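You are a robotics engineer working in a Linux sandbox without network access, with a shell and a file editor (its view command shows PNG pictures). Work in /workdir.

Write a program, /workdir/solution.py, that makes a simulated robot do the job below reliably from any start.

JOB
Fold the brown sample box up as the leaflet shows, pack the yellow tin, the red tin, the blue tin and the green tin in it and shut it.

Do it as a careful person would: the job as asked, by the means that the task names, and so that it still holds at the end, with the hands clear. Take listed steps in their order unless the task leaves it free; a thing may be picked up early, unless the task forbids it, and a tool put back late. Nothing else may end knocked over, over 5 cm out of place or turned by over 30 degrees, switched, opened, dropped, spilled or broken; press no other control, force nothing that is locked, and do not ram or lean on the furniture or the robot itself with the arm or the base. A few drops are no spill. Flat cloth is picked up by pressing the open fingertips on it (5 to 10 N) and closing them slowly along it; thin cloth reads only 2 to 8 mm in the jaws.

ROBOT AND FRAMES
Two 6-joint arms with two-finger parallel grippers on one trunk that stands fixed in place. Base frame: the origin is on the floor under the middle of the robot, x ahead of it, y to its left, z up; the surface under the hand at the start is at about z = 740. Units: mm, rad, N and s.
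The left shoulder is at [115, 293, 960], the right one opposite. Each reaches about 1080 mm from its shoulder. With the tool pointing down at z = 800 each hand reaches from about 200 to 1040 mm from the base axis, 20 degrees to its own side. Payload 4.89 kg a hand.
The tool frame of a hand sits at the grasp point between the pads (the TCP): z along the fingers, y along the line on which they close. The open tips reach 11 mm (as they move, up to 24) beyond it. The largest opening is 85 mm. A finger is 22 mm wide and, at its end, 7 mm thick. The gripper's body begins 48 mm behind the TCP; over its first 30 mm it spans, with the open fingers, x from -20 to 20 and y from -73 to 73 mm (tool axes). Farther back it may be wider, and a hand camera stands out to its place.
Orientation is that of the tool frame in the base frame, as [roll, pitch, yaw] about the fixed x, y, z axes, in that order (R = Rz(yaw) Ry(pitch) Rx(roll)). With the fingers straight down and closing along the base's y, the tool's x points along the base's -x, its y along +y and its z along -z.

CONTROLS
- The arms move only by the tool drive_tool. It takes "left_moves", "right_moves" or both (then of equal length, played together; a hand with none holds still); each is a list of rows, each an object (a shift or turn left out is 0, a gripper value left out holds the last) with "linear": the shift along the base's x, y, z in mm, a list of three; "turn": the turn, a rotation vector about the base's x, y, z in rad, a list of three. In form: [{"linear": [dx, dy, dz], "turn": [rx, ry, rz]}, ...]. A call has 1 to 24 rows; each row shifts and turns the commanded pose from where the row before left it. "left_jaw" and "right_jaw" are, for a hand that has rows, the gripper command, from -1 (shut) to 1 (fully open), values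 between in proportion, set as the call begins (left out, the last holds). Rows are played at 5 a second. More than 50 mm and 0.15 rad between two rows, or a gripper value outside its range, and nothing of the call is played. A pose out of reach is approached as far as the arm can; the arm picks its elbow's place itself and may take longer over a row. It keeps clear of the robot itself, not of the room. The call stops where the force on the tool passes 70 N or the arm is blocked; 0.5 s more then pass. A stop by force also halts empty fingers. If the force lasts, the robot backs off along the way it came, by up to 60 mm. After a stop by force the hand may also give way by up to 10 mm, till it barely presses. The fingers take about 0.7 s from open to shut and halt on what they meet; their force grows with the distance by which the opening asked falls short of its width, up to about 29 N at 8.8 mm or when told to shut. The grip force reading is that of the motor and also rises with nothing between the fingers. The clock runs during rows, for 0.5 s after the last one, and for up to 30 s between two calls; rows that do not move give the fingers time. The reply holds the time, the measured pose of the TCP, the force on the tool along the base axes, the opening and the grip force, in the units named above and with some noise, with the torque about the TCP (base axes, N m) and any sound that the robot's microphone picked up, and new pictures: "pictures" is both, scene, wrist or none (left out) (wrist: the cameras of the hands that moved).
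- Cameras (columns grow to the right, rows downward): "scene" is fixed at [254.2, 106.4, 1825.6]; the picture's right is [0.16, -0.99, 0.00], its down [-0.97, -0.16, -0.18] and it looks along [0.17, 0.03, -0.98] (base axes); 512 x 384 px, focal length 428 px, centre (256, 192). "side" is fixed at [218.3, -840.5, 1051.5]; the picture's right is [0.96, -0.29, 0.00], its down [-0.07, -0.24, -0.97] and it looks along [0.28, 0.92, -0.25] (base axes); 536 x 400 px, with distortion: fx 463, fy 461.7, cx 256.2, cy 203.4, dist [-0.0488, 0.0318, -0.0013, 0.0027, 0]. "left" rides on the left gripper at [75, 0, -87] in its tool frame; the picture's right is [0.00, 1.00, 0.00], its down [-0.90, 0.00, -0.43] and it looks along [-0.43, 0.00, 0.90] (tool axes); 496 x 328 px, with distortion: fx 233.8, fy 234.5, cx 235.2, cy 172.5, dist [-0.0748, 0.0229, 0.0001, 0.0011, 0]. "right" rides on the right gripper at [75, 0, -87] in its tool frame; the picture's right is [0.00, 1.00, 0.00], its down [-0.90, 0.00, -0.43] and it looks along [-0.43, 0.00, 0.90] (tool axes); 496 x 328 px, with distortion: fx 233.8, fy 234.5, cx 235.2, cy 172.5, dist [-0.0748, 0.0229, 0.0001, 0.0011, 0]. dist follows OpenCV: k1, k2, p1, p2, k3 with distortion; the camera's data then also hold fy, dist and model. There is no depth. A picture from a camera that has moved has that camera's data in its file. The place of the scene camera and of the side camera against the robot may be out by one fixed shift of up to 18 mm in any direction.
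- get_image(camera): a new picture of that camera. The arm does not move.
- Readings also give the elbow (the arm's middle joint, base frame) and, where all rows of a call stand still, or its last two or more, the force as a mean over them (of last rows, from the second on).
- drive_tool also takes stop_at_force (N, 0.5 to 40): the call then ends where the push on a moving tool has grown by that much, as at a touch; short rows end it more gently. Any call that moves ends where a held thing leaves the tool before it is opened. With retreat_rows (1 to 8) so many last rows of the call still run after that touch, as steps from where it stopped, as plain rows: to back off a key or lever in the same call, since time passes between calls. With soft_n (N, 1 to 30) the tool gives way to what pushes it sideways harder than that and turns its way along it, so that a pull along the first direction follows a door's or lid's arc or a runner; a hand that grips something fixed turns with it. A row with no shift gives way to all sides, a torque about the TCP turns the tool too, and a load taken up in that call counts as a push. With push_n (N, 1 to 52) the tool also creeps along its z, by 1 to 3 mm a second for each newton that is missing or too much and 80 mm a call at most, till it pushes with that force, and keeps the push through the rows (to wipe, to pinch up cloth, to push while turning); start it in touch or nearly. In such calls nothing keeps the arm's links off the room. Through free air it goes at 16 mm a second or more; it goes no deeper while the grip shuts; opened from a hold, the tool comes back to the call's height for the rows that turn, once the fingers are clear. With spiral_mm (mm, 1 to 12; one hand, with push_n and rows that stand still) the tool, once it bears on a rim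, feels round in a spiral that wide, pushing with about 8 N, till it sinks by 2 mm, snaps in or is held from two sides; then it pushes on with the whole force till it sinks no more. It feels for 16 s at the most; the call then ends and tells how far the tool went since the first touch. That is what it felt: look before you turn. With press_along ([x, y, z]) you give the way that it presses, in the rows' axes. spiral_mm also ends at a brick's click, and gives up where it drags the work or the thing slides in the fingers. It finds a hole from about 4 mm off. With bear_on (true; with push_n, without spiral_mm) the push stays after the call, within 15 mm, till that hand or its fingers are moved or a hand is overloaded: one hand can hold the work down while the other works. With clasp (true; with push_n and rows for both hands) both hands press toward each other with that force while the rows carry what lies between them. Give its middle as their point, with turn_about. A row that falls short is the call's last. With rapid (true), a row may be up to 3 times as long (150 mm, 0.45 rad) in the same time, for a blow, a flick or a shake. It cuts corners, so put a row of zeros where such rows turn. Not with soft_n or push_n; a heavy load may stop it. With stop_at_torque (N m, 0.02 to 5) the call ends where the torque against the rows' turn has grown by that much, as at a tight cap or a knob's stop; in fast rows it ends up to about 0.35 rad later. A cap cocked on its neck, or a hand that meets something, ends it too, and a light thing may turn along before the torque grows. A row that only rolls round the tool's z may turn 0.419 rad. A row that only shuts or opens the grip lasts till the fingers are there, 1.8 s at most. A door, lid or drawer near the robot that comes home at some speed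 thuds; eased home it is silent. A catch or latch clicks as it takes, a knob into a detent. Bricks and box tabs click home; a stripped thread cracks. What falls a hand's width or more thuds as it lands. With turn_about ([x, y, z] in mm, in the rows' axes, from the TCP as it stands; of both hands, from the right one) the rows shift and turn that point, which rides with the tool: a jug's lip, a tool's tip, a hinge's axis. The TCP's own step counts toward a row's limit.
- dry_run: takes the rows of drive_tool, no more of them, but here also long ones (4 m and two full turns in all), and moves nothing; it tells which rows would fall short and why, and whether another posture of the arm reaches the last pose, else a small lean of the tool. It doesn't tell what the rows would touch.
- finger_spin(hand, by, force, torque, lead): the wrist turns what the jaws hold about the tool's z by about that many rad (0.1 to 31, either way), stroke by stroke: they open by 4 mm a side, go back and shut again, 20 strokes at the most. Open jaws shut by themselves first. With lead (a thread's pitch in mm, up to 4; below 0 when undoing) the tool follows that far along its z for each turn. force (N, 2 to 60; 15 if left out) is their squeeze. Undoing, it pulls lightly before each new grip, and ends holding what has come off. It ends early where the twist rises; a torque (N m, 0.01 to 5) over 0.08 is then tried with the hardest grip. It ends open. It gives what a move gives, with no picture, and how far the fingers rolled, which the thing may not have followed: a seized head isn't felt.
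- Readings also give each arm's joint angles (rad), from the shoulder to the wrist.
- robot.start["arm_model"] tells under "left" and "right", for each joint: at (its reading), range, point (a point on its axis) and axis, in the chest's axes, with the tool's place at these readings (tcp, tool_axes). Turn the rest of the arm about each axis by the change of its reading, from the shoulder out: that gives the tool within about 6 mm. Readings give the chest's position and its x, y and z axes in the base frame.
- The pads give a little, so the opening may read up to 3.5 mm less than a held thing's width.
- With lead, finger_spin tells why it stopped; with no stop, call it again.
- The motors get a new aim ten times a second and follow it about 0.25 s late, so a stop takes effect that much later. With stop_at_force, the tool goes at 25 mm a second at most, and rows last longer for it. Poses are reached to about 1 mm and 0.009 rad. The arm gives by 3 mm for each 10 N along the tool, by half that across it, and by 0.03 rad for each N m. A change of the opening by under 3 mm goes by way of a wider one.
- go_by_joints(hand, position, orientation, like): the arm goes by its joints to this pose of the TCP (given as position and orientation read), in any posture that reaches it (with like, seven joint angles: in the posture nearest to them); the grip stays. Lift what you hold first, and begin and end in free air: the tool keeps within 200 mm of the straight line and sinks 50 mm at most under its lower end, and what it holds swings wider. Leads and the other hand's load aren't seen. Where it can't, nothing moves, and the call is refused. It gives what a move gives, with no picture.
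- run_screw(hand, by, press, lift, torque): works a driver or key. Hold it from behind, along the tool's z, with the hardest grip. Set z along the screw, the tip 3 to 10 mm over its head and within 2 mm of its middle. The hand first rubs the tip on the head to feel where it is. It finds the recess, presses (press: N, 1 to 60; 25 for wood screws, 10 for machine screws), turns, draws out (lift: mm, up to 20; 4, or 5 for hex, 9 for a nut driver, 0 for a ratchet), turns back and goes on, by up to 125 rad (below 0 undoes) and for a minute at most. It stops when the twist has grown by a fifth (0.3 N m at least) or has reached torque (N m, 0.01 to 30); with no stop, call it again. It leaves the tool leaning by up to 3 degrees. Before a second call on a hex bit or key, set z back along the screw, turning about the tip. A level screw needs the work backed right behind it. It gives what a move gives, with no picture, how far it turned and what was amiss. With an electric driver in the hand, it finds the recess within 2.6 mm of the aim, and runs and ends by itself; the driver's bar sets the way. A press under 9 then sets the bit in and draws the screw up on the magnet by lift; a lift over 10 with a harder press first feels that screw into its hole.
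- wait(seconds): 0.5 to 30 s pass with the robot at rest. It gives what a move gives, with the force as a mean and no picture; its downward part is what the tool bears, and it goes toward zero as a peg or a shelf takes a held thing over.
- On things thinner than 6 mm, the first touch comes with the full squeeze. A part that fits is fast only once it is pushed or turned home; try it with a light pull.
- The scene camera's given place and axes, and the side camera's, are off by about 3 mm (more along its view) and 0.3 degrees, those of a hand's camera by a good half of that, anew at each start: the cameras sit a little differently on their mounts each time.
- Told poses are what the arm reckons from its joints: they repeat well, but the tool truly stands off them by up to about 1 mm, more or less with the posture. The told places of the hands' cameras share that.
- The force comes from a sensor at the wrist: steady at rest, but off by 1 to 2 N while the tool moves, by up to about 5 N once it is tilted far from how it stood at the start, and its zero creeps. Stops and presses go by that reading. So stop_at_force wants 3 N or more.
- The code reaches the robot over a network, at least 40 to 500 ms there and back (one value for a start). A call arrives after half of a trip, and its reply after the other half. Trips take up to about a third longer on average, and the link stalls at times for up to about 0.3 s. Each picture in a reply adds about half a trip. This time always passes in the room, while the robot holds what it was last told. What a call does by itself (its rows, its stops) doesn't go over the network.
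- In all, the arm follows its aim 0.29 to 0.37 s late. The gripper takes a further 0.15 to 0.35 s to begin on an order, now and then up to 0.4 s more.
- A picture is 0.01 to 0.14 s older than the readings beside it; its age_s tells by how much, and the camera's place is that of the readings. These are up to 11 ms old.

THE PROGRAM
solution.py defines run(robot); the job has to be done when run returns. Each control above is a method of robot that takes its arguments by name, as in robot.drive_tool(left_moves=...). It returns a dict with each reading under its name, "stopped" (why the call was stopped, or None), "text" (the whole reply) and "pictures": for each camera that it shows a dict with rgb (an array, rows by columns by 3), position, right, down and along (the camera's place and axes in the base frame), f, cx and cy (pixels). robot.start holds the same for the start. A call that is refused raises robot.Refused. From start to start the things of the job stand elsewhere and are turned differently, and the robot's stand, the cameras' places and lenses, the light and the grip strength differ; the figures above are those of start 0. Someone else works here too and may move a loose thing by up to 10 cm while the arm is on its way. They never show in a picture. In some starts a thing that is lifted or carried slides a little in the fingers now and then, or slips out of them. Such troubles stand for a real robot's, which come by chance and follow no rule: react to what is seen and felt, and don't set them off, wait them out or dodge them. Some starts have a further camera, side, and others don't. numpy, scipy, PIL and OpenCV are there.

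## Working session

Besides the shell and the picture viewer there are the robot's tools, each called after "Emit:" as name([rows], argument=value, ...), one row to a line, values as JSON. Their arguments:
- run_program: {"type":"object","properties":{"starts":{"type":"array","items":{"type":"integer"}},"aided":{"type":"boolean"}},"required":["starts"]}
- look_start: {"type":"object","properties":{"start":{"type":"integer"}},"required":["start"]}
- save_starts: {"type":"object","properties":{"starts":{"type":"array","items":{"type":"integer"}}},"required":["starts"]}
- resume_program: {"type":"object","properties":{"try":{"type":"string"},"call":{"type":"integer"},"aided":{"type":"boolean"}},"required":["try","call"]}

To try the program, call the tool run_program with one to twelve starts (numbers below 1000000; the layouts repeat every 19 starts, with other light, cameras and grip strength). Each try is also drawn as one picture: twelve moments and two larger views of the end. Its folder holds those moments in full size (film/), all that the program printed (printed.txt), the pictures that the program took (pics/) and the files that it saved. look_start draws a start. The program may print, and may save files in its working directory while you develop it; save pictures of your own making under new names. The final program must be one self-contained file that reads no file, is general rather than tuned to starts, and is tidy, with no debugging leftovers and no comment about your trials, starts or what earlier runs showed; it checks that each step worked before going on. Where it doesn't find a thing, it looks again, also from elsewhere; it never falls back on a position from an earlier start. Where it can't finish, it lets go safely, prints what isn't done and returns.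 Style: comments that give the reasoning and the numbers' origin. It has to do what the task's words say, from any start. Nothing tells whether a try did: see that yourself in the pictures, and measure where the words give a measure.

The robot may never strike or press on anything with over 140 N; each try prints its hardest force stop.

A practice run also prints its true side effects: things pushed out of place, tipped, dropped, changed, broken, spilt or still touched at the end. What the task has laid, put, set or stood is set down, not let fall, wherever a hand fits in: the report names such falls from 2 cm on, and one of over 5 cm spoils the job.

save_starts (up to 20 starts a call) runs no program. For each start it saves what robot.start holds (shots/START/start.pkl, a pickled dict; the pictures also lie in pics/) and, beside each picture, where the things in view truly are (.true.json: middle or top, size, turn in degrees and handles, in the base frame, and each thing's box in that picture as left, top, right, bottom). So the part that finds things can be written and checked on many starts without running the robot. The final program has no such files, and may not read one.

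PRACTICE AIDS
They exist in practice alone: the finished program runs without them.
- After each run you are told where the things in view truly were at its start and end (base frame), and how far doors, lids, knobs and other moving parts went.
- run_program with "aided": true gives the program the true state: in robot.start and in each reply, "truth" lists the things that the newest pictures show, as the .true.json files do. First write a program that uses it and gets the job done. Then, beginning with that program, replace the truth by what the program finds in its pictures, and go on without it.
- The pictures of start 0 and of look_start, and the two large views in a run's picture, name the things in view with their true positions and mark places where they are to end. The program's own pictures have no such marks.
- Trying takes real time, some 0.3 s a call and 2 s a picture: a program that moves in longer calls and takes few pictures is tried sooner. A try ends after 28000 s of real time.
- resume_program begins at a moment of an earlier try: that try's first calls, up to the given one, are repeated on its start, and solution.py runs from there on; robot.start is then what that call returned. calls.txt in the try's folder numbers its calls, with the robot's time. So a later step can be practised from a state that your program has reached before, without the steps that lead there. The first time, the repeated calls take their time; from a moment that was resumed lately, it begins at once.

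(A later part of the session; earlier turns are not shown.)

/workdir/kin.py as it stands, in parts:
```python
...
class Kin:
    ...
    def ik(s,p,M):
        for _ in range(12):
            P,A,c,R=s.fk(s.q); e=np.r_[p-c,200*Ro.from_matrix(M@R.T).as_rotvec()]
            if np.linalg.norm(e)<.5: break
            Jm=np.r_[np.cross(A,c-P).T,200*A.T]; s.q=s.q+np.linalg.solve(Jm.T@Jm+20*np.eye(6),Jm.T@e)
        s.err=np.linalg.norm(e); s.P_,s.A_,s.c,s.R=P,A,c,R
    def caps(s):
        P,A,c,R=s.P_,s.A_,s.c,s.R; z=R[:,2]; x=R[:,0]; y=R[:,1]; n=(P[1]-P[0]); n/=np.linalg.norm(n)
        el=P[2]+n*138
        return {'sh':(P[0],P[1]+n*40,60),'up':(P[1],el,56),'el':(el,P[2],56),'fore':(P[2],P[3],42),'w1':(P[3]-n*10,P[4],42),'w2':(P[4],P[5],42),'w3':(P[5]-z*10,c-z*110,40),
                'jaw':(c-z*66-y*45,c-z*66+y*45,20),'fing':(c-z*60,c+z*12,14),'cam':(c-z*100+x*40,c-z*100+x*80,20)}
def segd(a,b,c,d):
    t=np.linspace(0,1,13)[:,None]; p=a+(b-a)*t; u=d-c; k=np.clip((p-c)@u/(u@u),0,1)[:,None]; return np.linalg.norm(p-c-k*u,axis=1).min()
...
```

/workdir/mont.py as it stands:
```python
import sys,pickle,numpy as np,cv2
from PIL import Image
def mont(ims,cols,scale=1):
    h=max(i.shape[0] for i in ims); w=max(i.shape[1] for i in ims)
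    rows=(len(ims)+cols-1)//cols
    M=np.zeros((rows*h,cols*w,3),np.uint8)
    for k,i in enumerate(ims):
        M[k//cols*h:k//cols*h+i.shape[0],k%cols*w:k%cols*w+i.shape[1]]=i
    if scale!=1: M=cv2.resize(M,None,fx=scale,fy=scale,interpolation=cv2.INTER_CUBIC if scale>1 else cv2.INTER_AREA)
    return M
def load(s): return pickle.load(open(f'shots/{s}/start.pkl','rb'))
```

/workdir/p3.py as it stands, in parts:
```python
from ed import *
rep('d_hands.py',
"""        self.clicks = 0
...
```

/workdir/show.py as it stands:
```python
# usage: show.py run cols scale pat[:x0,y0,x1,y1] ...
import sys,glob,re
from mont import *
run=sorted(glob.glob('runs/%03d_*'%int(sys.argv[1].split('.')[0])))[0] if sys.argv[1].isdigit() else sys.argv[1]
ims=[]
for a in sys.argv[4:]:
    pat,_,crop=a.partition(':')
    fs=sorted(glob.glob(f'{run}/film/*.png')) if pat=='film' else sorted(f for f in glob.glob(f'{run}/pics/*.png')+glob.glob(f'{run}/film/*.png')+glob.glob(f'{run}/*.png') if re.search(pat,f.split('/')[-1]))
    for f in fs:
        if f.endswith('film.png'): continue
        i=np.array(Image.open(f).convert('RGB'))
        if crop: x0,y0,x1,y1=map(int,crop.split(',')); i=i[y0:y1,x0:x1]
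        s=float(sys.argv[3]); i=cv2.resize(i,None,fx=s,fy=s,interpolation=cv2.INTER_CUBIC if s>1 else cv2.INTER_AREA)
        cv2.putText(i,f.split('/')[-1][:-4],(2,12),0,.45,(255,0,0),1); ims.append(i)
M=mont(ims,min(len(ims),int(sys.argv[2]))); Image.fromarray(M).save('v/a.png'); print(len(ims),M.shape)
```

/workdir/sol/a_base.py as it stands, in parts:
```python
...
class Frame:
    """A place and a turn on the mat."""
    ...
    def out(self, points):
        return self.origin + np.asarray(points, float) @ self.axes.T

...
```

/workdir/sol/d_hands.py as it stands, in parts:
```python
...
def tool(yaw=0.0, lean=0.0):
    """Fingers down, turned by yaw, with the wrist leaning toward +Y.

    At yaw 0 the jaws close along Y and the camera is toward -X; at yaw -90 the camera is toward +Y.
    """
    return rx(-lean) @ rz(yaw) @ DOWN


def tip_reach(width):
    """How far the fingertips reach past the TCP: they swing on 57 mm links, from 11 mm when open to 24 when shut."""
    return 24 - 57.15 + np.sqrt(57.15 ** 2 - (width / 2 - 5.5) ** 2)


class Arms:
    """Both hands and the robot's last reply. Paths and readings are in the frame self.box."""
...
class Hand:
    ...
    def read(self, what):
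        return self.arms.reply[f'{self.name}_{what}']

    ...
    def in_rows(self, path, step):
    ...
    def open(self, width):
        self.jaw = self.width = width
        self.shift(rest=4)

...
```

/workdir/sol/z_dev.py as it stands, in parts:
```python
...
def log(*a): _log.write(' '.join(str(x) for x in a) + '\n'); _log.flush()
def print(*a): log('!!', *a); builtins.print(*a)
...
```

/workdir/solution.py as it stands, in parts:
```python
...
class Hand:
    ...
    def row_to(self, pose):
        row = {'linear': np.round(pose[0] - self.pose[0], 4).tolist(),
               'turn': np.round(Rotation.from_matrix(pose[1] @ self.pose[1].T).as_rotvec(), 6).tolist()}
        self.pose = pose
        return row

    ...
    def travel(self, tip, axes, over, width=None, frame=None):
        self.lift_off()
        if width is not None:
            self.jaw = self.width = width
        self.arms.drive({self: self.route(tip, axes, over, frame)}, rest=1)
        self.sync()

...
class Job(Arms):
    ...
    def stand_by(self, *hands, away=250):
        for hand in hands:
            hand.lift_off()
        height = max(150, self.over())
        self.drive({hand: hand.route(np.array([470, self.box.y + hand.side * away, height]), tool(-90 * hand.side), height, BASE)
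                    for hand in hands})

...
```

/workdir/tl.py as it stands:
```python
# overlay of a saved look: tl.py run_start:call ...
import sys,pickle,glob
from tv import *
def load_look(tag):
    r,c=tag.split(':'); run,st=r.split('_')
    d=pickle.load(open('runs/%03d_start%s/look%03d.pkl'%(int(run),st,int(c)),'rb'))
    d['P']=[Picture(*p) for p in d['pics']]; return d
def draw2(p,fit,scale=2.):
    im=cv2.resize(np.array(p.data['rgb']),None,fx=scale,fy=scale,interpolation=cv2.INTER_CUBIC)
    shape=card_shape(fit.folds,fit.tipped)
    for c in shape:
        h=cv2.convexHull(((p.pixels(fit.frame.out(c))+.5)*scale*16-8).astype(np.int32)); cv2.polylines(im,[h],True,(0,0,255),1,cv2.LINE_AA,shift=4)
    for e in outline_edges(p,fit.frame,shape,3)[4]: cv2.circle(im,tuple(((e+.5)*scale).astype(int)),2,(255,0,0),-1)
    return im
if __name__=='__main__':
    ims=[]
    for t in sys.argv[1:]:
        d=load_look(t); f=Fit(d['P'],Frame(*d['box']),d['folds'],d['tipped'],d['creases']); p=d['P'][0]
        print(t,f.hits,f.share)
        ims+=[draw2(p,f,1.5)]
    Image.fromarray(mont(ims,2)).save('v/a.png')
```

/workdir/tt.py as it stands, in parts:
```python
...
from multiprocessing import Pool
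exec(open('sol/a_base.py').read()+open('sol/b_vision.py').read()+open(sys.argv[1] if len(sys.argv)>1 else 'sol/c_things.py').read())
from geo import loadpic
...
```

```bash
cd /workdir && for s in 4 6; do ./lg 35 $s 13 13 | grep "out of reach," | head -1| cut -c1-330; done; python tl.py 35_33:218 35_9:248 35_9:222 35_4:217
```

```text
#226 t523 travel:530/fold_wing |l [-129.5 -176.1 156.1] F[1 1 0] w10.4 o[0 3 30] left hand out of reach, approached as far as the arm can: row 13 (row 13: the arm would meet the other arm; short by 13.0 mm and 0.122 rad)
#217 t579 travel:530/fold_wing |l [-122.6 -172.4 159.2] F[-1 0 0] w10.1 o[-4 5 28] left hand out of reach, approached as far as the arm can: row 12 (row 12: the arm would meet the other arm; short by 9.0 mm and 0.087 rad)
35_33:218 95 0.8878504672897196
35_9:248 48 1.0
35_9:222 115 0.8487084870848709
35_4:217 95 1.0
```

View /workdir/v/a.png

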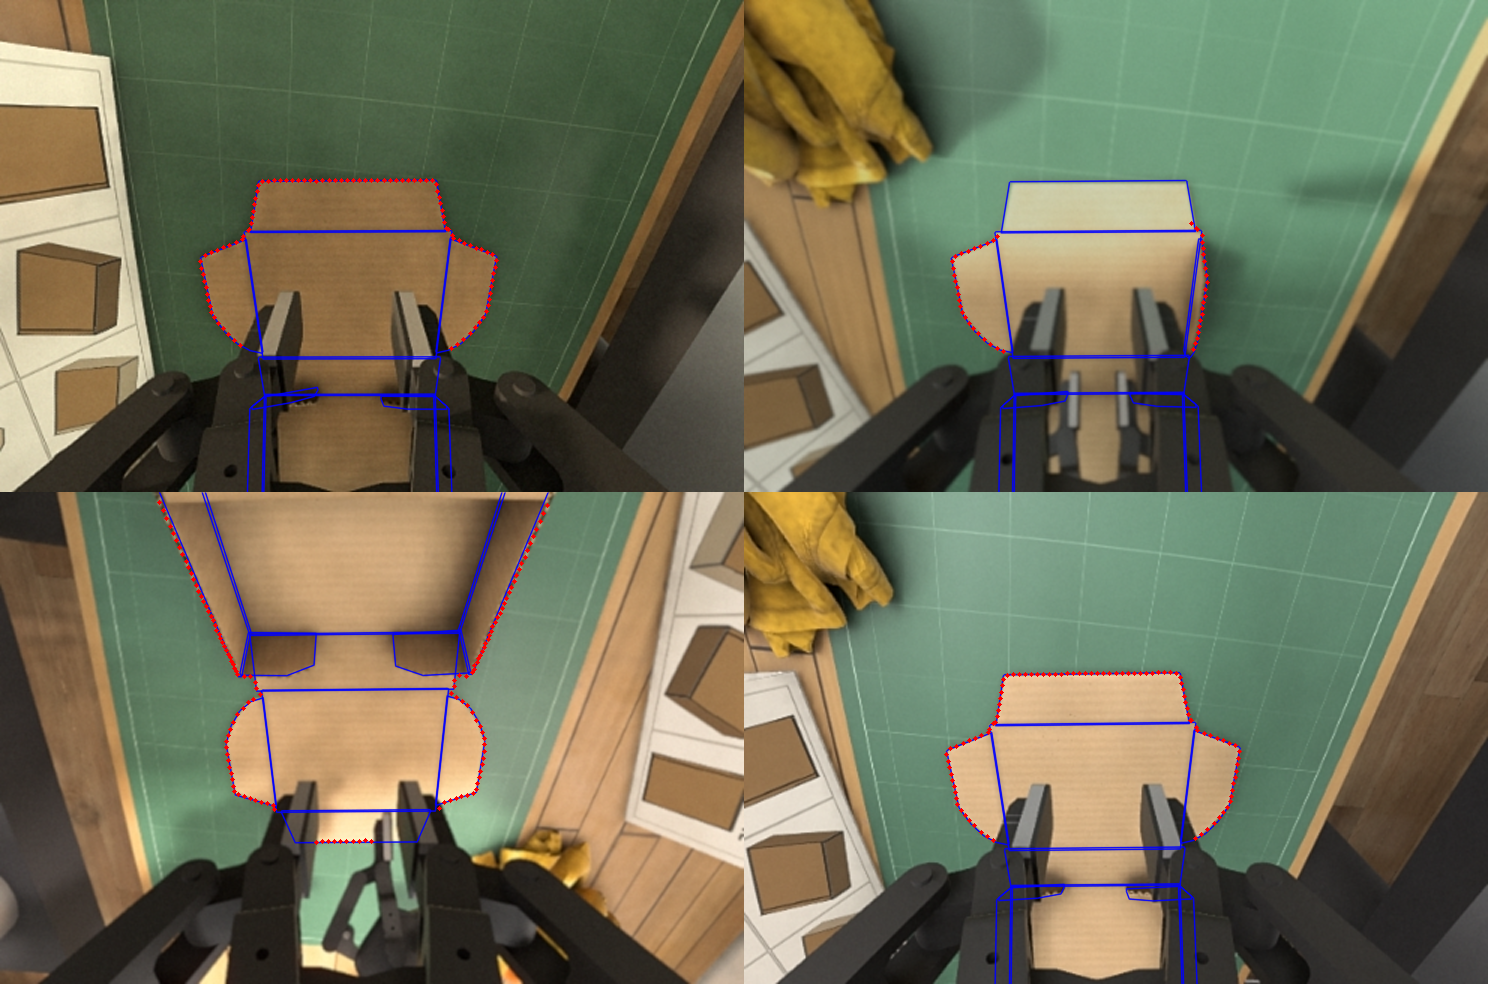

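```bash
cd /workdir && cat kin.py mock.py
```

```text
import numpy as np
from scipy.spatial.transform import Rotation as Ro
J=[0,1,3,4,5,6]
class Kin:
    def __init__(s,st,name):
        m=st['arm_model'][name]; s.at=np.array(m['at'])[J]; s.P=np.array(m['point'],float)[J]+[0,0,960]; s.A=np.array(m['axis'],float)[J]; s.A/=np.linalg.norm(s.A,axis=1)[:,None]
        s.tcp=np.array(m['tcp'],float)+[0,0,960]; s.R0=Ro.from_euler('xyz',st[name+'_orientation']).as_matrix(); s.q=s.at.copy(); s.rng=np.array(m['range'])[J]
    def fk(s,q):
        R=np.eye(3); t=np.zeros(3); P=[];A=[]
        for p,a,d in zip(s.P,s.A,q-s.at):
            P.append(R@p+t); A.append(R@a); r=Ro.from_rotvec(a*d).as_matrix(); t=t+R@(p-r@p); R=R@r
        return np.array(P),np.array(A),R@s.tcp+t,R@s.R0
    def ik(s,p,M):
        for _ in range(12):
            P,A,c,R=s.fk(s.q); e=np.r_[p-c,200*Ro.from_matrix(M@R.T).as_rotvec()]
            if np.linalg.norm(e)<.5: break
            Jm=np.r_[np.cross(A,c-P).T,200*A.T]; s.q=s.q+np.linalg.solve(Jm.T@Jm+20*np.eye(6),Jm.T@e)
        s.err=np.linalg.norm(e); s.P_,s.A_,s.c,s.R=P,A,c,R
    def caps(s):
        P,A,c,R=s.P_,s.A_,s.c,s.R; z=R[:,2]; x=R[:,0]; y=R[:,1]; n=(P[1]-P[0]); n/=np.linalg.norm(n)
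        el=P[2]+n*138
        return {'sh':(P[0],P[1]+n*40,60),'up':(P[1],el,56),'el':(el,P[2],56),'fore':(P[2],P[3],42),'w1':(P[3]-n*10,P[4],42),'w2':(P[4],P[5],42),'w3':(P[5]-z*10,c-z*110,40),
                'jaw':(c-z*66-y*45,c-z*66+y*45,20),'fing':(c-z*60,c+z*12,14),'cam':(c-z*100+x*40,c-z*100+x*80,20)}
def segd(a,b,c,d):
    t=np.linspace(0,1,13)[:,None]; p=a+(b-a)*t; u=d-c; k=np.clip((p-c)@u/(u@u),0,1)[:,None]; return np.linalg.norm(p-c-k*u,axis=1).min()
def clearance(L,R):
    a,b=L.caps(),R.caps(); return min((segd(*u[:2],*v[:2])-u[2]-v[2],k,l) for k,u in a.items() for l,v in b.items() if k not in('sh','up') and l!='sh' or k=='up' and l in('w3','w2','w1','fore'))
# kinematic smoke test: no physics, vision stubbed; checks rows, reach ring and joint 6
import sys,os,inspect
from mont import load
import tv
from kin import Kin,clearance
os.makedirs('/tmp/mk',exist_ok=True)
src=''.join(open('/workdir/sol/'+f).read() for f in sorted(os.listdir('/workdir/sol')) if f[0] in'abcde')
exec(compile(src,'solution.py','exec'))
class R:
    class Refused(Exception): pass
    def __init__(s,st): s.start=st; s.r=dict(st); s.t=0; s.n=0; s.pics=0; s.worst={}; s.q6={}; s.name=''; s.K={n:Kin(st,n) for n in('left','right')}; s.near={}; [k.ik(np.array(st[n+'_position']),k.R0) for n,k in s.K.items()]
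    def drive_tool(s,**k):
        r=s.r=dict(s.r); r['stopped']=None; s.n+=1; fn=[f.function for f in inspect.stack(0)]; r['text']='click' if 'latch_tabs' in fn and 'touch' in fn or s.job.clicks==1 else ''
        for h in s.job.hands:
            rows=k.get(h.name+'_moves')
            if not rows: continue
            assert 1<=len(rows)<=24 and -1<=k[h.name+'_jaw']<=1
            p=np.array(r[h.name+'_position'],float); M=Rotation.from_euler('xyz',r[h.name+'_orientation'])
            for row in rows:
                assert np.linalg.norm(row['linear'])<=50 and np.linalg.norm(row['turn'])<=.15,row
                p=p+row['linear']; M=Rotation.from_rotvec(row['turn'])*M
                if 'stop_at_force' in k and p[2]<740+tip_reach(h.width)+.5: break
                A=M.as_matrix(); w=p-236*A[:,2]; m=h.reach(w)
                ac=np.cross(-UP,A[:,2]); ln=ac/max(np.linalg.norm(ac),1e-9)*np.arccos(np.clip(-A[2,2],-1,1)); yaw=heading((Rotation.from_rotvec(-ln).as_matrix()@A@DOWN)[:,0])
                q=s.q6[h.name]=wrap(yaw-h.mid_yaw(w),s.q6.get(h.name,0))
                K=s.K[h.name]; K.ik(p,A); s.cnt=getattr(s,'cnt',0)+1
                if K.err>3 or (K.q<K.rng[:,0]).any() or (K.q>K.rng[:,1]).any(): s.worst[(s.name,h.name[0],'ik')]=(round(K.err),[int(i) for i in np.where((K.q<K.rng[:,0])|(K.q>K.rng[:,1]))[0]])
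                if ('left_moves' in k)!=('right_moves' in k) and (s.cnt%2 or row is rows[-1]):
                    c=clearance(s.K['left'],s.K['right'])
                    if c[0]<s.near.get(s.name,(NEAR,))[0]: s.near[s.name]=(round(c[0]),c[1],c[2],fn[3] if fn[2] in('move','travel','shift') else fn[2])
                if m<-28: key=(s.name,h.name[0],'r'); s.worst[key]=max(s.worst.get(key,0),round(-m)); 
                if abs(q)>171: s.worst[(s.name,h.name[0],'q6')]=round(q)
            r[h.name+'_position']=p.tolist(); r[h.name+'_orientation']=M.as_euler('xyz').tolist()
            w=(k[h.name+'_jaw']+1)*42.5
            r[h.name+'_width']=w if w>0 else 40 if 'pack_tin' in fn else 9.5 if s.job.folds['inner wall']>50 and 'fold_ear' not in fn else 3
            if 'bear_on' in k: r[h.name+'_still pressing with']=30
        s.t+=len(rows or k['left_moves'])*.2+.9
        if 'stop_at_force' in k: r['stopped']='the force changed by as much'
        return r
    def wait(s,seconds): s.t+=seconds; return s.r
    def get_image(s,camera): s.pics+=1; return s.start
NEAR=float(os.environ.get('NEAR',25))
def main(n):
    st=load(n); T=tv.truth(n); b=T['brown sample box']; r=R(st); job=Job(r); r.job=job
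    true=Frame(*b['centre'][:2],b['yaw']+180)
    def survey():
        job.box=true; job.search_=None
        job.mat=Mat([Picture(st['pictures'][c],c) for c in('scene','left','right')],true,card_shape({}))
    job.survey=survey; job.look=lambda *a:(job.picture('left'),0)[1]; job.picture=lambda c:r.get_image(c)
    job.tins_in=lambda *a:{c:job.box.out([*sl,0]) if c in job.packed else np.array([*T[c+' tin']['centre'][:2],740]) for c,sl in zip(TIN_HUES,SLOTS)}
    Flap.push=lambda s:12; Hand.force=lambda s:np.array([5,5,5.]); o=''
    for name,step in job.steps():
        r.name=name.replace('fold the ',''); step()
        if 'room' in name: S=FRONT_STAGE if 'front' in name else BACK_STAGE; o+=' -> (%.0f %.0f %.0f) m%.0f'%(job.box.x,job.box.y,job.box.angle,S.margin(job,job.box.origin[:2],job.box.angle))
        if name=='find the blank': o='%d (%.0f %.0f %.0f) first %d'%(n,true.x,true.y,true.angle,job.first_side())
    print(o,'t%.0f calls %d pics %d'%(r.t,r.n,r.pics),r.worst,r.near)
for n in map(int,sys.argv[1:] or range(19)): main(n)
```

```bash
cd /workdir && cat > tk.py <<'EOF'
import sys,os,pickle
from mont import load
from kin import *
import kin
exec(''.join(open('/workdir/sol/'+f).read() for f in ('a_base.py','d_hands.py')))
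def arms(n=0):
    st=load(n); K={h:Kin(st,h) for h in('left','right')}; [k.ik(np.array(st[h+'_position']),k.R0) for h,k in K.items()]; return K
def put(K,box,tip,axes,w=25):
    p=box.out(np.array(tip,float)-axes@[0,0,tip_reach(w)]); M=box.axes@axes
    from scipy.spatial.transform import Slerp
    c0,R0=K.c.copy(),K.R.copy(); d=Rotation.from_matrix(M@R0.T).as_rotvec()
    for s in np.linspace(0,1,8)[1:]: K.ik(c0+(p-c0)*s,Rotation.from_rotvec(d*s).as_matrix()@R0)
def allc(L,R,n=3):
    a,b=L.caps(),R.caps(); return [(round(x[0]),x[1],x[2]) for x in sorted((segd(*u[:2],*v[:2])-u[2]-v[2],k,l) for k,u in a.items() for l,v in b.items())[:n]]
if __name__=='__main__':
  for tag,b,hs,ws,yaw in [('4 FAIL',(484.9,-141.8,6.6),(40,-200,10),(-141,-183,157),180),('4 stop',(484.9,-141.8,6.6),(40,-200,10),(-129.5,-176,157),187),('6 FAIL',(508.9,-129.6,11.4),(40,-200,10),(-141,-183,157),180),('6 stop',(508.9,-129.6,11.4),(40,-200,10),(-122.6,-172,159),192),
     ('1 ok',(488,-145,6),(40,-200,10),(-141,-183,157),180),('26 ok',(477,-155,5),(40,-200,10),(-141,-183,157),180),('3 ok',(532,-114,7),(40,-200,10),(-141,-183,157),180),('21 ok',(391,-49,5),(40,-200,10),(-141,-183,157),180),
     ('21 old FAIL',(391,-49,5),(40,-200,10),(-141,-183,157),0),('12 FAIL',(407,-188,10.8),(20,-42,10),(-153,25,84),0),('12 stop',(407,-188,10.8),(20,-42,10),(-141,-15.6,84),-8)]:
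    K=arms(); box=Frame(*b); put(K['right'],box,hs,tool(90,-45)); put(K['left'],box,(0,-110,190),tool(-90)); put(K['left'],box,ws,tool(yaw),10)
    print(tag,allc(K['left'],K['right']),K['left'].q.round(2),round(K['left'].err),K['right'].P_[2].round())
EOF
python tk.py; for s in 1 4 6 8 26; do ./lg 35 $s 13 13 | grep -m2 "travel:530/fold_wing\|travel:530/hold" | cut -c1-120; done
```

```text
4 FAIL [(22, 'w2', 'up'), (24, 'w1', 'up'), (65, 'w3', 'up')] [ 1.02  0.86  0.9   1.76  1.57 -2.  ] 0 [ 258. -510. 1325.]
4 stop [(34, 'w2', 'up'), (35, 'w1', 'up'), (75, 'w3', 'up')] [ 1.01  0.85  0.92  1.77  1.57 -1.9 ] 0 [ 258. -510. 1325.]
6 FAIL [(33, 'w1', 'up'), (33, 'w2', 'up'), (89, 'w3', 'up')] [ 0.98  0.9   0.82  1.72  1.57 -1.96] 0 [ 289. -504. 1308.]
6 stop [(51, 'w1', 'up'), (51, 'w2', 'up'), (85, 'jaw', 'w1')] [ 0.95  0.88  0.85  1.74  1.57 -1.78] 0 [ 289. -504. 1308.]
1 ok [(22, 'w2', 'up'), (24, 'w1', 'up'), (65, 'w3', 'up')] [ 1.02  0.87  0.88  1.75  1.57 -2.01] 0 [ 257. -512. 1325.]
26 ok [(13, 'w2', 'up'), (16, 'w1', 'up'), (54, 'w3', 'up')] [ 1.04  0.88  0.87  1.75  1.57 -2.01] 0 [ 247. -515. 1330.]
3 ok [(53, 'w2', 'up'), (53, 'w1', 'up'), (93, 'jaw', 'w1')] [ 0.96  0.85  0.92  1.77  1.57 -2.06] 0 [ 289. -501. 1309.]
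21 ok [(26, 'w2', 'up'), (27, 'w3', 'up'), (59, 'w3', 'sh')] [ 1.08  0.55  1.43  1.99  1.57 -1.98] 0 [ 219. -473. 1351.]
21 old FAIL [(-5, 'cam', 'up'), (8, 'cam', 'sh'), (27, 'w2', 'up')] [1.08 0.55 1.44 1.99 1.57 1.16] 0 [ 219. -473. 1351.]
12 FAIL [(-6, 'cam', 'sh'), (33, 'cam', 'up'), (50, 'w3', 'sh')] [1.06 0.53 1.69 2.22 1.57 1.25] 0 [ 221. -464. 1351.]
12 stop [(0, 'cam', 'sh'), (28, 'cam', 'up'), (56, 'w2', 'up')] [1.06 0.61 1.55 2.16 1.57 1.11] 0 [ 221. -464. 1351.]
#222 t551 travel:530/hold |r [39.5 -200.2 69.8] F[3 -1 2] w25.1 
#229 t567 travel:530/fold_wing |l [-141.3 -182.1 40.3] F[0 0 0] w9.9 o[-3 4 27] 
#219 t509 travel:530/hold |r [39.9 -200 70] F[-3 0 -1] w25.2 
#226 t523 travel:530/fold_wing |l [-129.5 -176.1 156.1] F[1 1 0] w10.4 o[0 3 30] left hand out of reach, approached as f
#210 t562 travel:530/hold |r [40 -199.9 70.2] F[-1 -2 1] w25.2 
#217 t579 travel:530/fold_wing |l [-122.6 -172.4 159.2] F[-1 0 0] w10.1 o[-4 5 28] left hand out of reach, approached as
#220 t497 travel:530/hold |r [39.8 -200 69.9] F[0 1 1] w25.6 
#227 t513 travel:530/fold_wing |l [-140.8 -182.3 40.8] F[-1 1 0] w10.4 o[0 4 27] 
#223 t537 travel:530/hold |r [40.5 -199.4 69.9] F[0 0 2] w25.1 
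#230 t553 travel:530/fold_wing |l [-140.7 -182.2 39.7] F[0 0 0] w10.5 o[-2 4 30] 
```

```bash
cd /workdir && ls runs/035_start6 | grep -v look | grep -v state | tr '\n' ' '; sed -n '216,218p' runs/035_start6/calls.txt | cut -c1-200; python - <<'EOF'
from mont import load
import numpy as np
for n in (0,1,4,6,7,12):
    st=load(n); m=st['arm_model']
    print(n,[np.round(m[h]['point'][:2]).astype(int).tolist() for h in('left','right')],st['chest position'] if 'chest position' in st else '',np.round(st['left_joint angles'],2),np.round(st['right_joint angles'],2))
print([k for k in st])
EOF
```

```text
calls.txt film film.png log.txt pics printed.txt solution.py 216 574.1 s get_image
217 579.0 s drive_tool
218 580.4 s drive_tool
0 [[[60, 420, 0], [115, 294, 0]], [[60, -420, 0], [-2, -297, 0]]] [-0.2, -0.0, 959.7] [-0.41  0.05  0.    1.77  1.82  1.57 -0.41] [0.47 0.34 0.   1.41 1.75 1.57 0.47]
1 [[[60, 420, 0], [46, 283, 0]], [[60, -420, 0], [52, -282, 0]]] [-0.1, -0.1, 960.2] [0.1  0.46 0.   1.42 1.88 1.57 0.1 ] [0.06 0.07 0.   1.76 1.82 1.57 0.06]
4 [[[60, 420, 0], [37, 284, 0]], [[60, -420, 0], [57, -282, 0]]] [0.2, -0.1, 960.1] [0.17 0.13 0.   1.61 1.74 1.57 0.17] [0.02 0.36 0.   1.52 1.88 1.57 0.02]
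6 [[[60, 420, 0], [81, 284, 0]], [[60, -420, 0], [18, -289, 0]]] [0.0, -0.0, 959.9] [-0.15  0.08  0.    1.78  1.86  1.57 -0.15] [0.31 0.27 0.   1.54 1.81 1.57 0.31]
7 [[[60, 420, 0], [58, 282, 0]], [[60, -420, 0], [32, -285, 0]]] [-0.0, -0.1, 960.1] [0.01 0.21 0.   1.72 1.93 1.57 0.01] [0.21 0.1  0.   1.86 1.96 1.57 0.21]
12 [[[60, 420, 0], [77, 283, 0]], [[60, -420, 0], [26, -286, 0]]] [-0.0, -0.1, 959.9] [-0.12  0.32  0.    1.52  1.84  1.57 -0.12] [0.25 0.1  0.   1.68 1.78 1.57 0.25]
['stopped', 'text', 'time', 'left_position', 'left_orientation', 'left_ft_force', 'left_moment', 'left_width', 'left_grasp_force', 'left_joint angles', 'left_elbow', 'right_position', 'right_orientation', 'right_ft_force', 'right_moment', 'right_width', 'right_grasp_force', 'right_joint angles', 'right_elbow', 'chest position', 'chest axes', 'pictures', 'arm_model']
```

```bash
cd /workdir && ls runs/035_start6/film; python show.py runs/035_start6 2 1 '^00[0]_zzz' "$(ls runs/035_start6/pics | grep side | tail -1 | sed 's/.png//')" "$(ls runs/035_start6/film | sed -n 11p | sed 's/.png//')" 2>&1 | tail -1
```

```text
00_0s.png
01_24s.png
02_59s.png
03_81s.png
04_113s.png
05_167s.png
06_213s.png
07_297s.png
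08_370s.png
09_460s.png
10_635s.png
11_681s.png
2 (400, 1280, 3)
```

View /workdir/v/a.png

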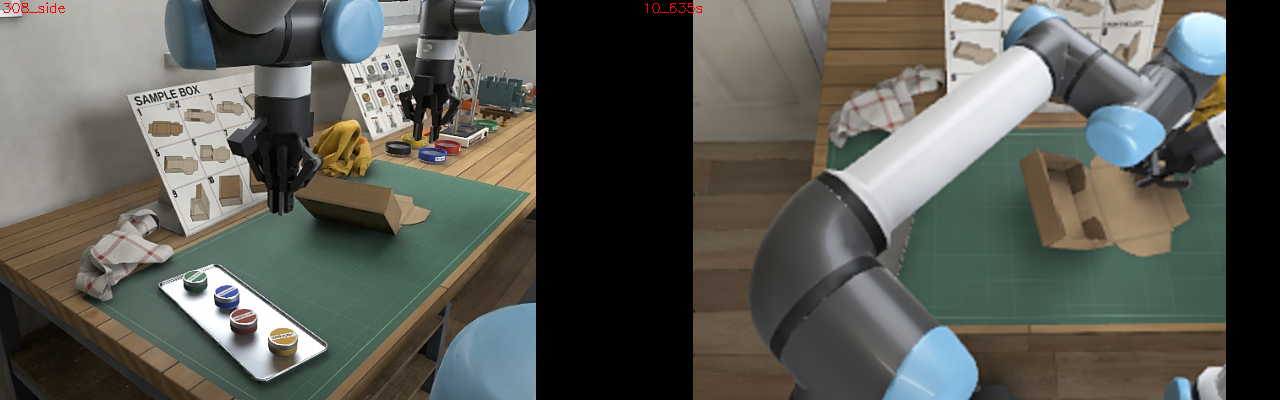

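```bash
cd /workdir && cat > tk2.py <<'EOF'
from tk import *
C={}
for tag,b,ws,yaw in [('4stop',(484.9,-141.8,6.6),(-129.5,-176,156),187),('6stop',(508.9,-129.6,11.4),(-122.6,-172,159),192)]+[(t,b,w,y) for t,b in [('1',(488,-145,6)),('26',(477,-155,5)),('3',(532,-114,7)),('8',(484,-145,5)),('9',(455,-70,6))] for w,y in [((-141,-183,157),180),((-129.5,-176,160),187)]]:
    K=arms(); box=Frame(*b); put(K['right'],box,(40,-200,10),tool(90,-45)); put(K['left'],box,(0,-110,190),tool(-90)); put(K['left'],box,ws,tool(yaw),10)
    C[tag,yaw]={(k,l):d for d,k,l in allc(K['left'],K['right'],100)}
ks=sorted(C['6stop',192],key=C['6stop',192].get)[:12]
print(ks)
for t,c in C.items(): print(t,[c[k] for k in ks])
print(K['right'].P_.round(),K['right'].q.round(2))
EOF
python tk2.py; for s in 1 26 3 8 4 6; do ./lg 35 $s 13 13 | grep -m1 " L " | cut -c1-60;  ./lg 35 $s 12 12 | grep " L " | tail -1| cut -c1-90; done
```

```text
[('w1', 'up'), ('w2', 'up'), ('jaw', 'w1'), ('jaw', 'w2'), ('w1', 'el'), ('w2', 'el'), ('w3', 'up'), ('w3', 'w1'), ('w3', 'w2'), ('w2', 'w1'), ('w2', 'w2'), ('cam', 'w1')]
('4stop', 187) [36, 34, 88, 88, 117, 117, 75, 113, 113, 121, 121, 116]
('6stop', 192) [51, 51, 85, 85, 100, 100, 102, 114, 114, 122, 122, 124]
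('1', 180) [24, 22, 93, 93, 111, 111, 65, 113, 113, 121, 121, 101]
('1', 187) [35, 33, 88, 88, 114, 114, 74, 114, 114, 122, 122, 117]
('26', 180) [16, 13, 93, 93, 115, 115, 54, 113, 113, 121, 121, 100]
('26', 187) [27, 24, 88, 88, 116, 116, 63, 113, 113, 121, 121, 116]
('3', 180) [53, 53, 93, 93, 106, 106, 99, 116, 116, 124, 124, 106]
('3', 187) [64, 64, 88, 88, 110, 110, 107, 117, 117, 125, 125, 122]
('8', 180) [24, 21, 93, 93, 116, 116, 61, 114, 114, 121, 121, 102]
('8', 187) [35, 32, 88, 88, 118, 118, 70, 114, 114, 122, 122, 117]
('9', 180) [60, 48, 93, 93, 145, 145, 63, 117, 117, 126, 126, 109]
('9', 187) [70, 60, 89, 89, 147, 147, 74, 118, 118, 127, 127, 125]
[[  60. -420.  960.]
 [ 107. -290.  960.]
 [ 251. -483. 1334.]
 [ 406. -539.  978.]
 [ 449. -420.  978.]
 [ 528. -381.  867.]] [-0.35  0.49  2.22  2.3   0.88 -2.18]
 L #224 left (485.0 -143.8 5.3) gap 1.6 n103 0.77 tipped w-=
 L #220 right (485.6 -142.7 5.2) gap 0.7 n94 1.00 tipped BW=36~20 | T err [1 -1.1] -0 tilt
 L #225 left (476.1 -152.3 5.3) gap 0.5 n111 0.80 tipped w-=
 L #221 right (475.8 -152.0 5.2) gap 2.8 n97 1.00 tipped BW=36~20 | T err [-0.1 1.3] -0 ti
 L #222 left (532.1 -122.7 6.6) gap 1.2 n105 0.82 tipped w-=
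 L #218 right (532.5 -121.8 6.5) gap 2.9 n95 1.00 tipped BW=36~20 | T err [-1 0.2] -1 tilt
 L #222 left (484.2 -144.1 5.0) gap 1.2 n129 0.96 tipped w-=
 L #218 right (484.2 -143.1 4.9) gap 0.6 n94 1.00 tipped BW=36~20 | T err [0.4 -0.4] 0 til
 L #221 left (484.8 -141.7 6.5) gap 1.1 n115 0.86 tipped w-=
 L #217 right (484.5 -140.9 6.6) gap 2.0 n95 1.00 tipped BW=36~20 | T err [-0.3 0.2] 0 til
 L #212 left (509.1 -129.3 11.3) gap 2.4 n109 0.83 tipped w-
 L #208 right (510.1 -128.1 10.9) gap 1.4 n94 1.00 tipped BW=36~20 | T err [-0.1 -0.8] 0 t
```

```bash
cd /workdir && python - <<'EOF'
from mont import *
import glob
ims=[]
for s in (6,4,9,5):
    for k in (10,11):
        f=sorted(glob.glob(f'runs/035_start{s}/film/*.png'))[k]; i=cv2.resize(np.array(Image.open(f).convert('RGB')),(400,300)); cv2.putText(i,f'{s} '+f[-12:-4],(2,14),0,.5,(255,0,0),2); ims.append(i)
Image.fromarray(mont(ims,4)).save('v/a.png')
EOF
```

```text
(no output)
```

View /workdir/v/a.png

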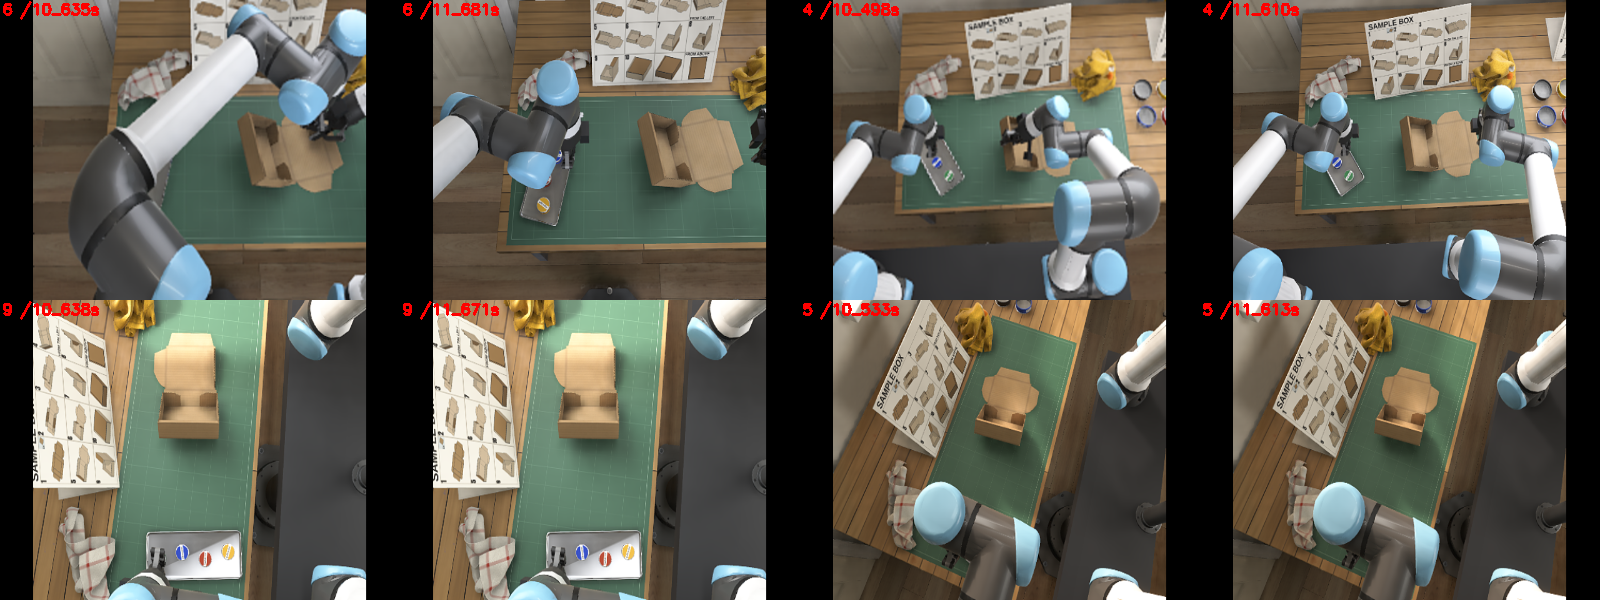

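```bash
cd /workdir && cat sol/[a-e]_*.py > solution.py && cat >> solution.py <<'EOF'

import pickle
def run(robot):
    job=Job(robot); L,R=job.left,job.right; out=[]; f=open('log.txt','w')
    for b,spot in (((485,-142,6.5),(40,-200,40)),((509,-129,11.4),(40,-200,40)),((407,-188,10.8),(20,-42,40)),((400,-50,5),(40,-200,40))):
        job.box=Frame(*b); job.stand_by(L,R)
        R.travel(np.array(spot),tool(90,-45),150,width=25)
        y0=-110 if spot[1]<-100 else 85
        L.travel(np.array([0,y0,190]),tool(-90),150,width=10)
        for yaw in (180,0):
          for z in (40,100,157,220):
            for X,Y in ((-260,spot[1]+17),(-200,spot[1]-120),(20,spot[1]-60)):
                p0=L.pose; pts=[(np.array([-90,y0+20,z]),tool(-135 if yaw else -45)),(np.array([-91,y0+20,z]),tool(yaw))]+[(np.array([-91+(X+91)*s,y0+20+(Y-y0-20)*s,z]),tool(yaw)) for s in np.linspace(0,1,21)[1:]]
                poses=L.poses(pts); rows=[L.row_to(p) for p in poses]; L.pose=p0
                r=robot.dry_run(left_moves=rows); out.append(dict(b=b,spot=spot,yaw=yaw,z=z,pts=pts,r={k:v for k,v in r.items() if k!='pictures'},q=(L.read('joint angles'),R.read('joint angles'))))
                f.write('%s %s %s %s %s\n'%(b,yaw,z,(X,Y),r['text'][:400].replace('\n',' | ')))
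    pickle.dump(out,open('dry.pkl','wb'))
EOF
```

```text
(no output)
```

Emit:
run_program(starts=[1,4], aided=true)

```text
start 1: the program ran to its end; ended at 65 s after 108 calls; force stops 0; side effects: none; picture: runs/036_start1/film.png
truly, at the start (base frame, mm): brown sample box middle [547.0, -184.0, 741.0], turned 149.0 degrees; yellow tin middle [632.0, 115.0, 754.0], turned 82.0 degrees; brown sample box inside top [547.0, -186.0, 743.0], turned 149.0 degrees; red tin middle [567.0, 85.0, 754.0], turned 96.0 degrees; blue tin middle [496.0, 87.0, 754.0], turned 110.0 degrees; green tin middle [432.0, 58.0, 754.0], turned 124.0 degrees; checked towel middle [776.0, 143.0, 760.0], its own corners [[819.0, 24.0, 741.0], [868.0, 79.0, 741.0], [669.0, 241.0, 743.0], [787.0, 135.0, 785.0]], 22% lying open; brown sample box back wall middle [500.0, -264.0, 741.0], turned to -0.0 degrees (shut 90.0, open 0.0); brown sample box left back ear middle [595.0, -320.0, 741.0], turned to 0.0 degrees (shut 90.0, open 0.0); brown sample box left side middle [643.0, -240.0, 741.0], turned to 0.0 degrees (shut 90.0, open 0.0); sample tray middle [532.0, 86.0, 744.0], turned 102.0 degrees; brown sample box lid middle [455.0, -340.0, 741.0], turned to 0.0 degrees (shut 90.0, open 0.0); brown sample box left lid wing middle [540.0, -394.0, 741.0], turned to 0.0 degrees (shut 90.0, open 0.0); brown sample box front wall middle [595.0, -104.0, 741.0], turned to -0.0 degrees (shut 90.0, open 0.0); brown sample box right back ear middle [405.0, -208.0, 741.0], turned to 0.0 degrees (shut 90.0, open 0.0); brown sample box left front ear middle [691.0, -158.0, 741.0], turned to -0.0 degrees (shut 90.0, open 0.0)
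truly, at the end (base frame, mm): brown sample box middle [547.0, -184.0, 741.0], turned 149.0 degrees; yellow tin middle [632.0, 115.0, 754.0], turned 82.0 degrees; brown sample box inside top [547.0, -186.0, 743.0], turned 149.0 degrees; red tin middle [567.0, 85.0, 754.0], turned 96.0 degrees; blue tin middle [496.0, 87.0, 754.0], turned 110.0 degrees; green tin middle [432.0, 58.0, 754.0], turned 124.0 degrees; brown sample box back wall middle [500.0, -264.0, 741.0], turned to -0.0 degrees (shut 90.0, open 0.0); brown sample box right back ear middle [405.0, -208.0, 741.0], turned to 0.0 degrees (shut 90.0, open 0.0); brown sample box lid middle [455.0, -340.0, 741.0], turned to 0.0 degrees (shut 90.0, open 0.0); brown sample box right lid wing middle [368.0, -292.0, 741.0], turned to 0.0 degrees (shut 90.0, open 0.0); brown sample box right side middle [452.0, -128.0, 741.0], turned to 0.0 degrees (shut 90.0, open 0.0); brown sample box left back ear middle [595.0, -320.0, 741.0], turned to 0.0 degrees (shut 90.0, open 0.0); brown sample box left lid wing middle [540.0, -394.0, 741.0], turned to 0.0 degrees (shut 90.0, open 0.0); brown sample box lid flap middle [413.0, -412.0, 741.0], turned to 0.0 degrees (shut 90.0, open 0.0); brown sample box left side middle [643.0, -240.0, 741.0], turned to 0.0 degrees (shut 90.0, open 0.0); brown sample box front wall middle [595.0, -104.0, 741.0], turned to -0.0 degrees (shut 90.0, open 0.0)
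truly, parts that move: brown sample box back wall turns from 90 (shut) to 0 (open) degrees: -0 at the start, -0 to -0 on the way, -0 at the end; brown sample box left back ear turns from 90 (shut) to 0 (open) degrees: 0 at the start, 0 to 0 on the way, 0 at the end; brown sample box left side turns from 90 (shut) to 0 (open) degrees: 0 at the start, 0 to 0 on the way, 0 at the end; brown sample box lid turns from 90 (shut) to 0 (open) degrees: 0 at the start, 0 to 0 on the way, 0 at the end; brown sample box left lid wing turns from 90 (shut) to 0 (open) degrees: 0 at the start, 0 to 0 on the way, 0 at the end; brown sample box front wall turns from 90 (shut) to 0 (open) degrees: -0 at the start, -0 to -0 on the way, -0 at the end; brown sample box right back ear turns from 90 (shut) to 0 (open) degrees: 0 at the start, 0 to 0 on the way, 0 at the end; brown sample box left front ear turns from 90 (shut) to 0 (open) degrees: -0 at the start, -0 to -0 on the way, -0 at the end

start 4: the program ran to its end; ended at 49 s after 108 calls; force stops 0; side effects: none; picture: runs/036_start4/film.png
truly, at the start (base frame, mm): brown sample box middle [498.0, -213.0, 741.0], turned -147.0 degrees; yellow tin middle [568.0, 248.0, 754.0], turned 102.0 degrees; brown sample box inside top [499.0, -214.0, 743.0], turned -147.0 degrees; red tin middle [518.0, 198.0, 754.0], turned 116.0 degrees; blue tin middle [452.0, 174.0, 754.0], turned 130.0 degrees; green tin middle [402.0, 124.0, 754.0], turned 144.0 degrees; sample box leaflet middle [812.0, -185.0, 873.0], turned -82.0 degrees; brown sample box left lid wing middle [682.0, -312.0, 741.0], turned to 0.0 degrees (shut 90.0, open 0.0); brown sample box left back ear middle [641.0, -229.0, 741.0],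 turned to 0.0 degrees (shut 90.0, open 0.0); brown sample box lid middle [597.0, -364.0, 741.0], turned to 0.0 degrees (shut 90.0, open 0.0); brown sample box back wall middle [549.0, -291.0, 741.0], turned to -0.0 degrees (shut 90.0, open 0.0); brown sample box left side middle [590.0, -152.0, 741.0], turned to 0.0 degrees (shut 90.0, open 0.0); brown sample box lid flap middle [643.0, -434.0, 741.0], turned to 0.0 degrees (shut 90.0, open 0.0); brown sample box right lid wing middle [515.0, -421.0, 741.0], turned to 0.0 degrees (shut 90.0, open 0.0); sample tray middle [485.0, 186.0, 744.0], turned 122.0 degrees; yellow t-shirt middle [761.0, -530.0, 775.0], its own corners (two of the hem, then the upper outer ends) [[842.0, -535.0, 742.0], [766.0, -553.0, 741.0], [745.0, -432.0, 741.0], [822.0, -603.0, 743.0]], the middle of its top edge [669.0, -477.0, 742.0], 17% lying open
truly, at the end (base frame, mm): brown sample box middle [498.0, -213.0, 741.0], turned -147.0 degrees; yellow tin middle [568.0, 248.0, 754.0], turned 102.0 degrees; brown sample box inside top [499.0, -214.0, 743.0], turned -147.0 degrees; red tin middle [518.0, 198.0, 754.0], turned 116.0 degrees; blue tin middle [452.0, 174.0, 754.0], turned 130.0 degrees; green tin middle [402.0, 124.0, 754.0], turned 144.0 degrees; brown sample box right side middle [405.0, -273.0, 741.0], turned to 0.0 degrees (shut 90.0, open 0.0); brown sample box right back ear middle [456.0, -351.0, 741.0], turned to 0.0 degrees (shut 90.0, open 0.0); brown sample box back wall middle [549.0, -291.0, 741.0], turned to -0.0 degrees (shut 90.0, open 0.0); brown sample box right front ear middle [353.0, -194.0, 741.0], turned to -0.0 degrees (shut 90.0, open 0.0); brown sample box front wall middle [446.0, -135.0, 741.0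], turned to -0.0 degrees (shut 90.0, open 0.0); brown sample box wall top middle [431.0, -112.0, 741.0], turned to -0.0 degrees (shut 90.0, open 0.0); brown sample box right lid wing middle [515.0, -421.0, 741.0], turned to 0.0 degrees (shut 90.0, open 0.0); brown sample box left side middle [590.0, -152.0, 741.0], turned to 0.0 degrees (shut 90.0, open 0.0); brown sample box lid middle [597.0, -364.0, 741.0], turned to 0.0 degrees (shut 90.0, open 0.0); brown sample box inner wall middle [417.0, -89.0, 741.0], turned to 0.0 degrees (shut 90.0, open 0.0)
truly, parts that move: brown sample box left lid wing turns from 90 (shut) to 0 (open) degrees: 0 at the start, 0 to 0 on the way, 0 at the end; brown sample box left back ear turns from 90 (shut) to 0 (open) degrees: 0 at the start, 0 to 0 on the way, 0 at the end; brown sample box lid turns from 90 (shut) to 0 (open) degrees: 0 at the start, 0 to 0 on the way, 0 at the end; brown sample box back wall turns from 90 (shut) to 0 (open) degrees: -0 at the start, -0 to -0 on the way, -0 at the end; brown sample box left side turns from 90 (shut) to 0 (open) degrees: 0 at the start, 0 to 0 on the way, 0 at the end; brown sample box lid flap turns from 90 (shut) to 0 (open) degrees: 0 at the start, 0 to 0 on the way, 0 at the end; brown sample box right lid wing turns from 90 (shut) to 0 (open) degrees: 0 at the start, 0 to 0 on the way, 0 at the end; brown sample box right back ear turns from 90 (shut) to 0 (open) degrees: 0 at the start, 0 to 0 on the way, 0 at the end
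```

```bash
cd /workdir && cmp runs/036_start1/log.txt runs/036_start4/log.txt; sed -n '1p;7p;8p' runs/036_start1/log.txt | cut -c1-480; sed -n '7p' runs/036_start4/log.txt | cut -c1-480; python - <<'EOF'
import pickle
for s in (1,4):
    D=pickle.load(open(f'runs/036_start{s}/dry.pkl','rb')); print(D[6]['q'],list(D[6]['r']))
EOF
```

```text
runs/036_start1/log.txt runs/036_start4/log.txt differ: byte 141, line 1
(485, -142, 6.5) 180 40 (-260, -183) left hand would fall short: row 18, 19, 20, 21, 22 (row 18: the arm would meet the other arm; short by 6.0 mm and 0.0 rad; no clear posture reaches the last pose from here; it does with the tool turned by [-0.209, 0.157, 0.0] rad about the base axes)
(485, -142, 6.5) 180 157 (-260, -183) left hand would fall short: row 15, 16, 17, 18, 19, 20, 21, 22 (row 15: the arm would meet the other arm; short by 11.0 mm and 0.0 rad; no clear posture reaches the last pose from here; it does with the tool turned by [-0.052, 0.524, 0.0] rad about the base axes)
(485, -142, 6.5) 180 157 (-200, -320) left hand would fall short: row 16, 17, 18, 19, 20, 21, 22 (row 16: the arm would meet the other arm; short by 10.0 mm and 0.0 rad; no clear posture reaches the last pose from here)
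(485, -142, 6.5) 180 157 (-260, -183) left hand would fall short: row 15, 16, 17, 18, 19, 20, 21, 22 (row 15: the arm would meet the other arm; short by 8.0 mm and 0.0 rad; no clear posture reaches the last pose from here; it does with the tool turned by [-0.052, 0.524, 0.0] rad about the base axes)
([0.826, 0.791, 0.0, 0.942, 1.738, 1.573, -0.632], [-0.459, 0.468, 0.0, 2.072, 2.04, 0.939, -2.313]) ['stopped', 'text', 'left hand would fall short', 'truth']
([0.826, 0.794, 0.0, 0.937, 1.73, 1.569, -0.63], [-0.459, 0.471, 0.0, 2.072, 2.044, 0.934, -2.314]) ['stopped', 'text', 'left hand would fall short', 'truth']
```

```bash
cd /workdir && cat > extra.py <<'EOF'
_drive=Arms.drive
def drive(self,paths,*a,**k):
    fn=[f.function for f in inspect.stack(0)]
    if 'fold_wing' in fn[:4] and 'travel' in fn:
        h=self.left; p0=h.pose; rows=[h.row_to(p) for p in h.in_rows(paths[h],45.)]; h.pose=p0
        log('DRY',self.robot.r.dry_run(left_moves=rows)['text'][:400]); log(rows)
    try: return _drive(self,paths,*a,**k)
    finally: log('   q',self.left.read('joint angles'),self.right.read('joint angles'),self.left.read('orientation'))
Arms.drive=drive
def attempt(self,name,step):
    try: step()
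    except Trouble as t: print(t)
    return False
Job.attempt=attempt
EOF
./mk dev 14 0 runs/035_start4/state13.pkl; rm extra.py
```

```text
1361 solution.py
```

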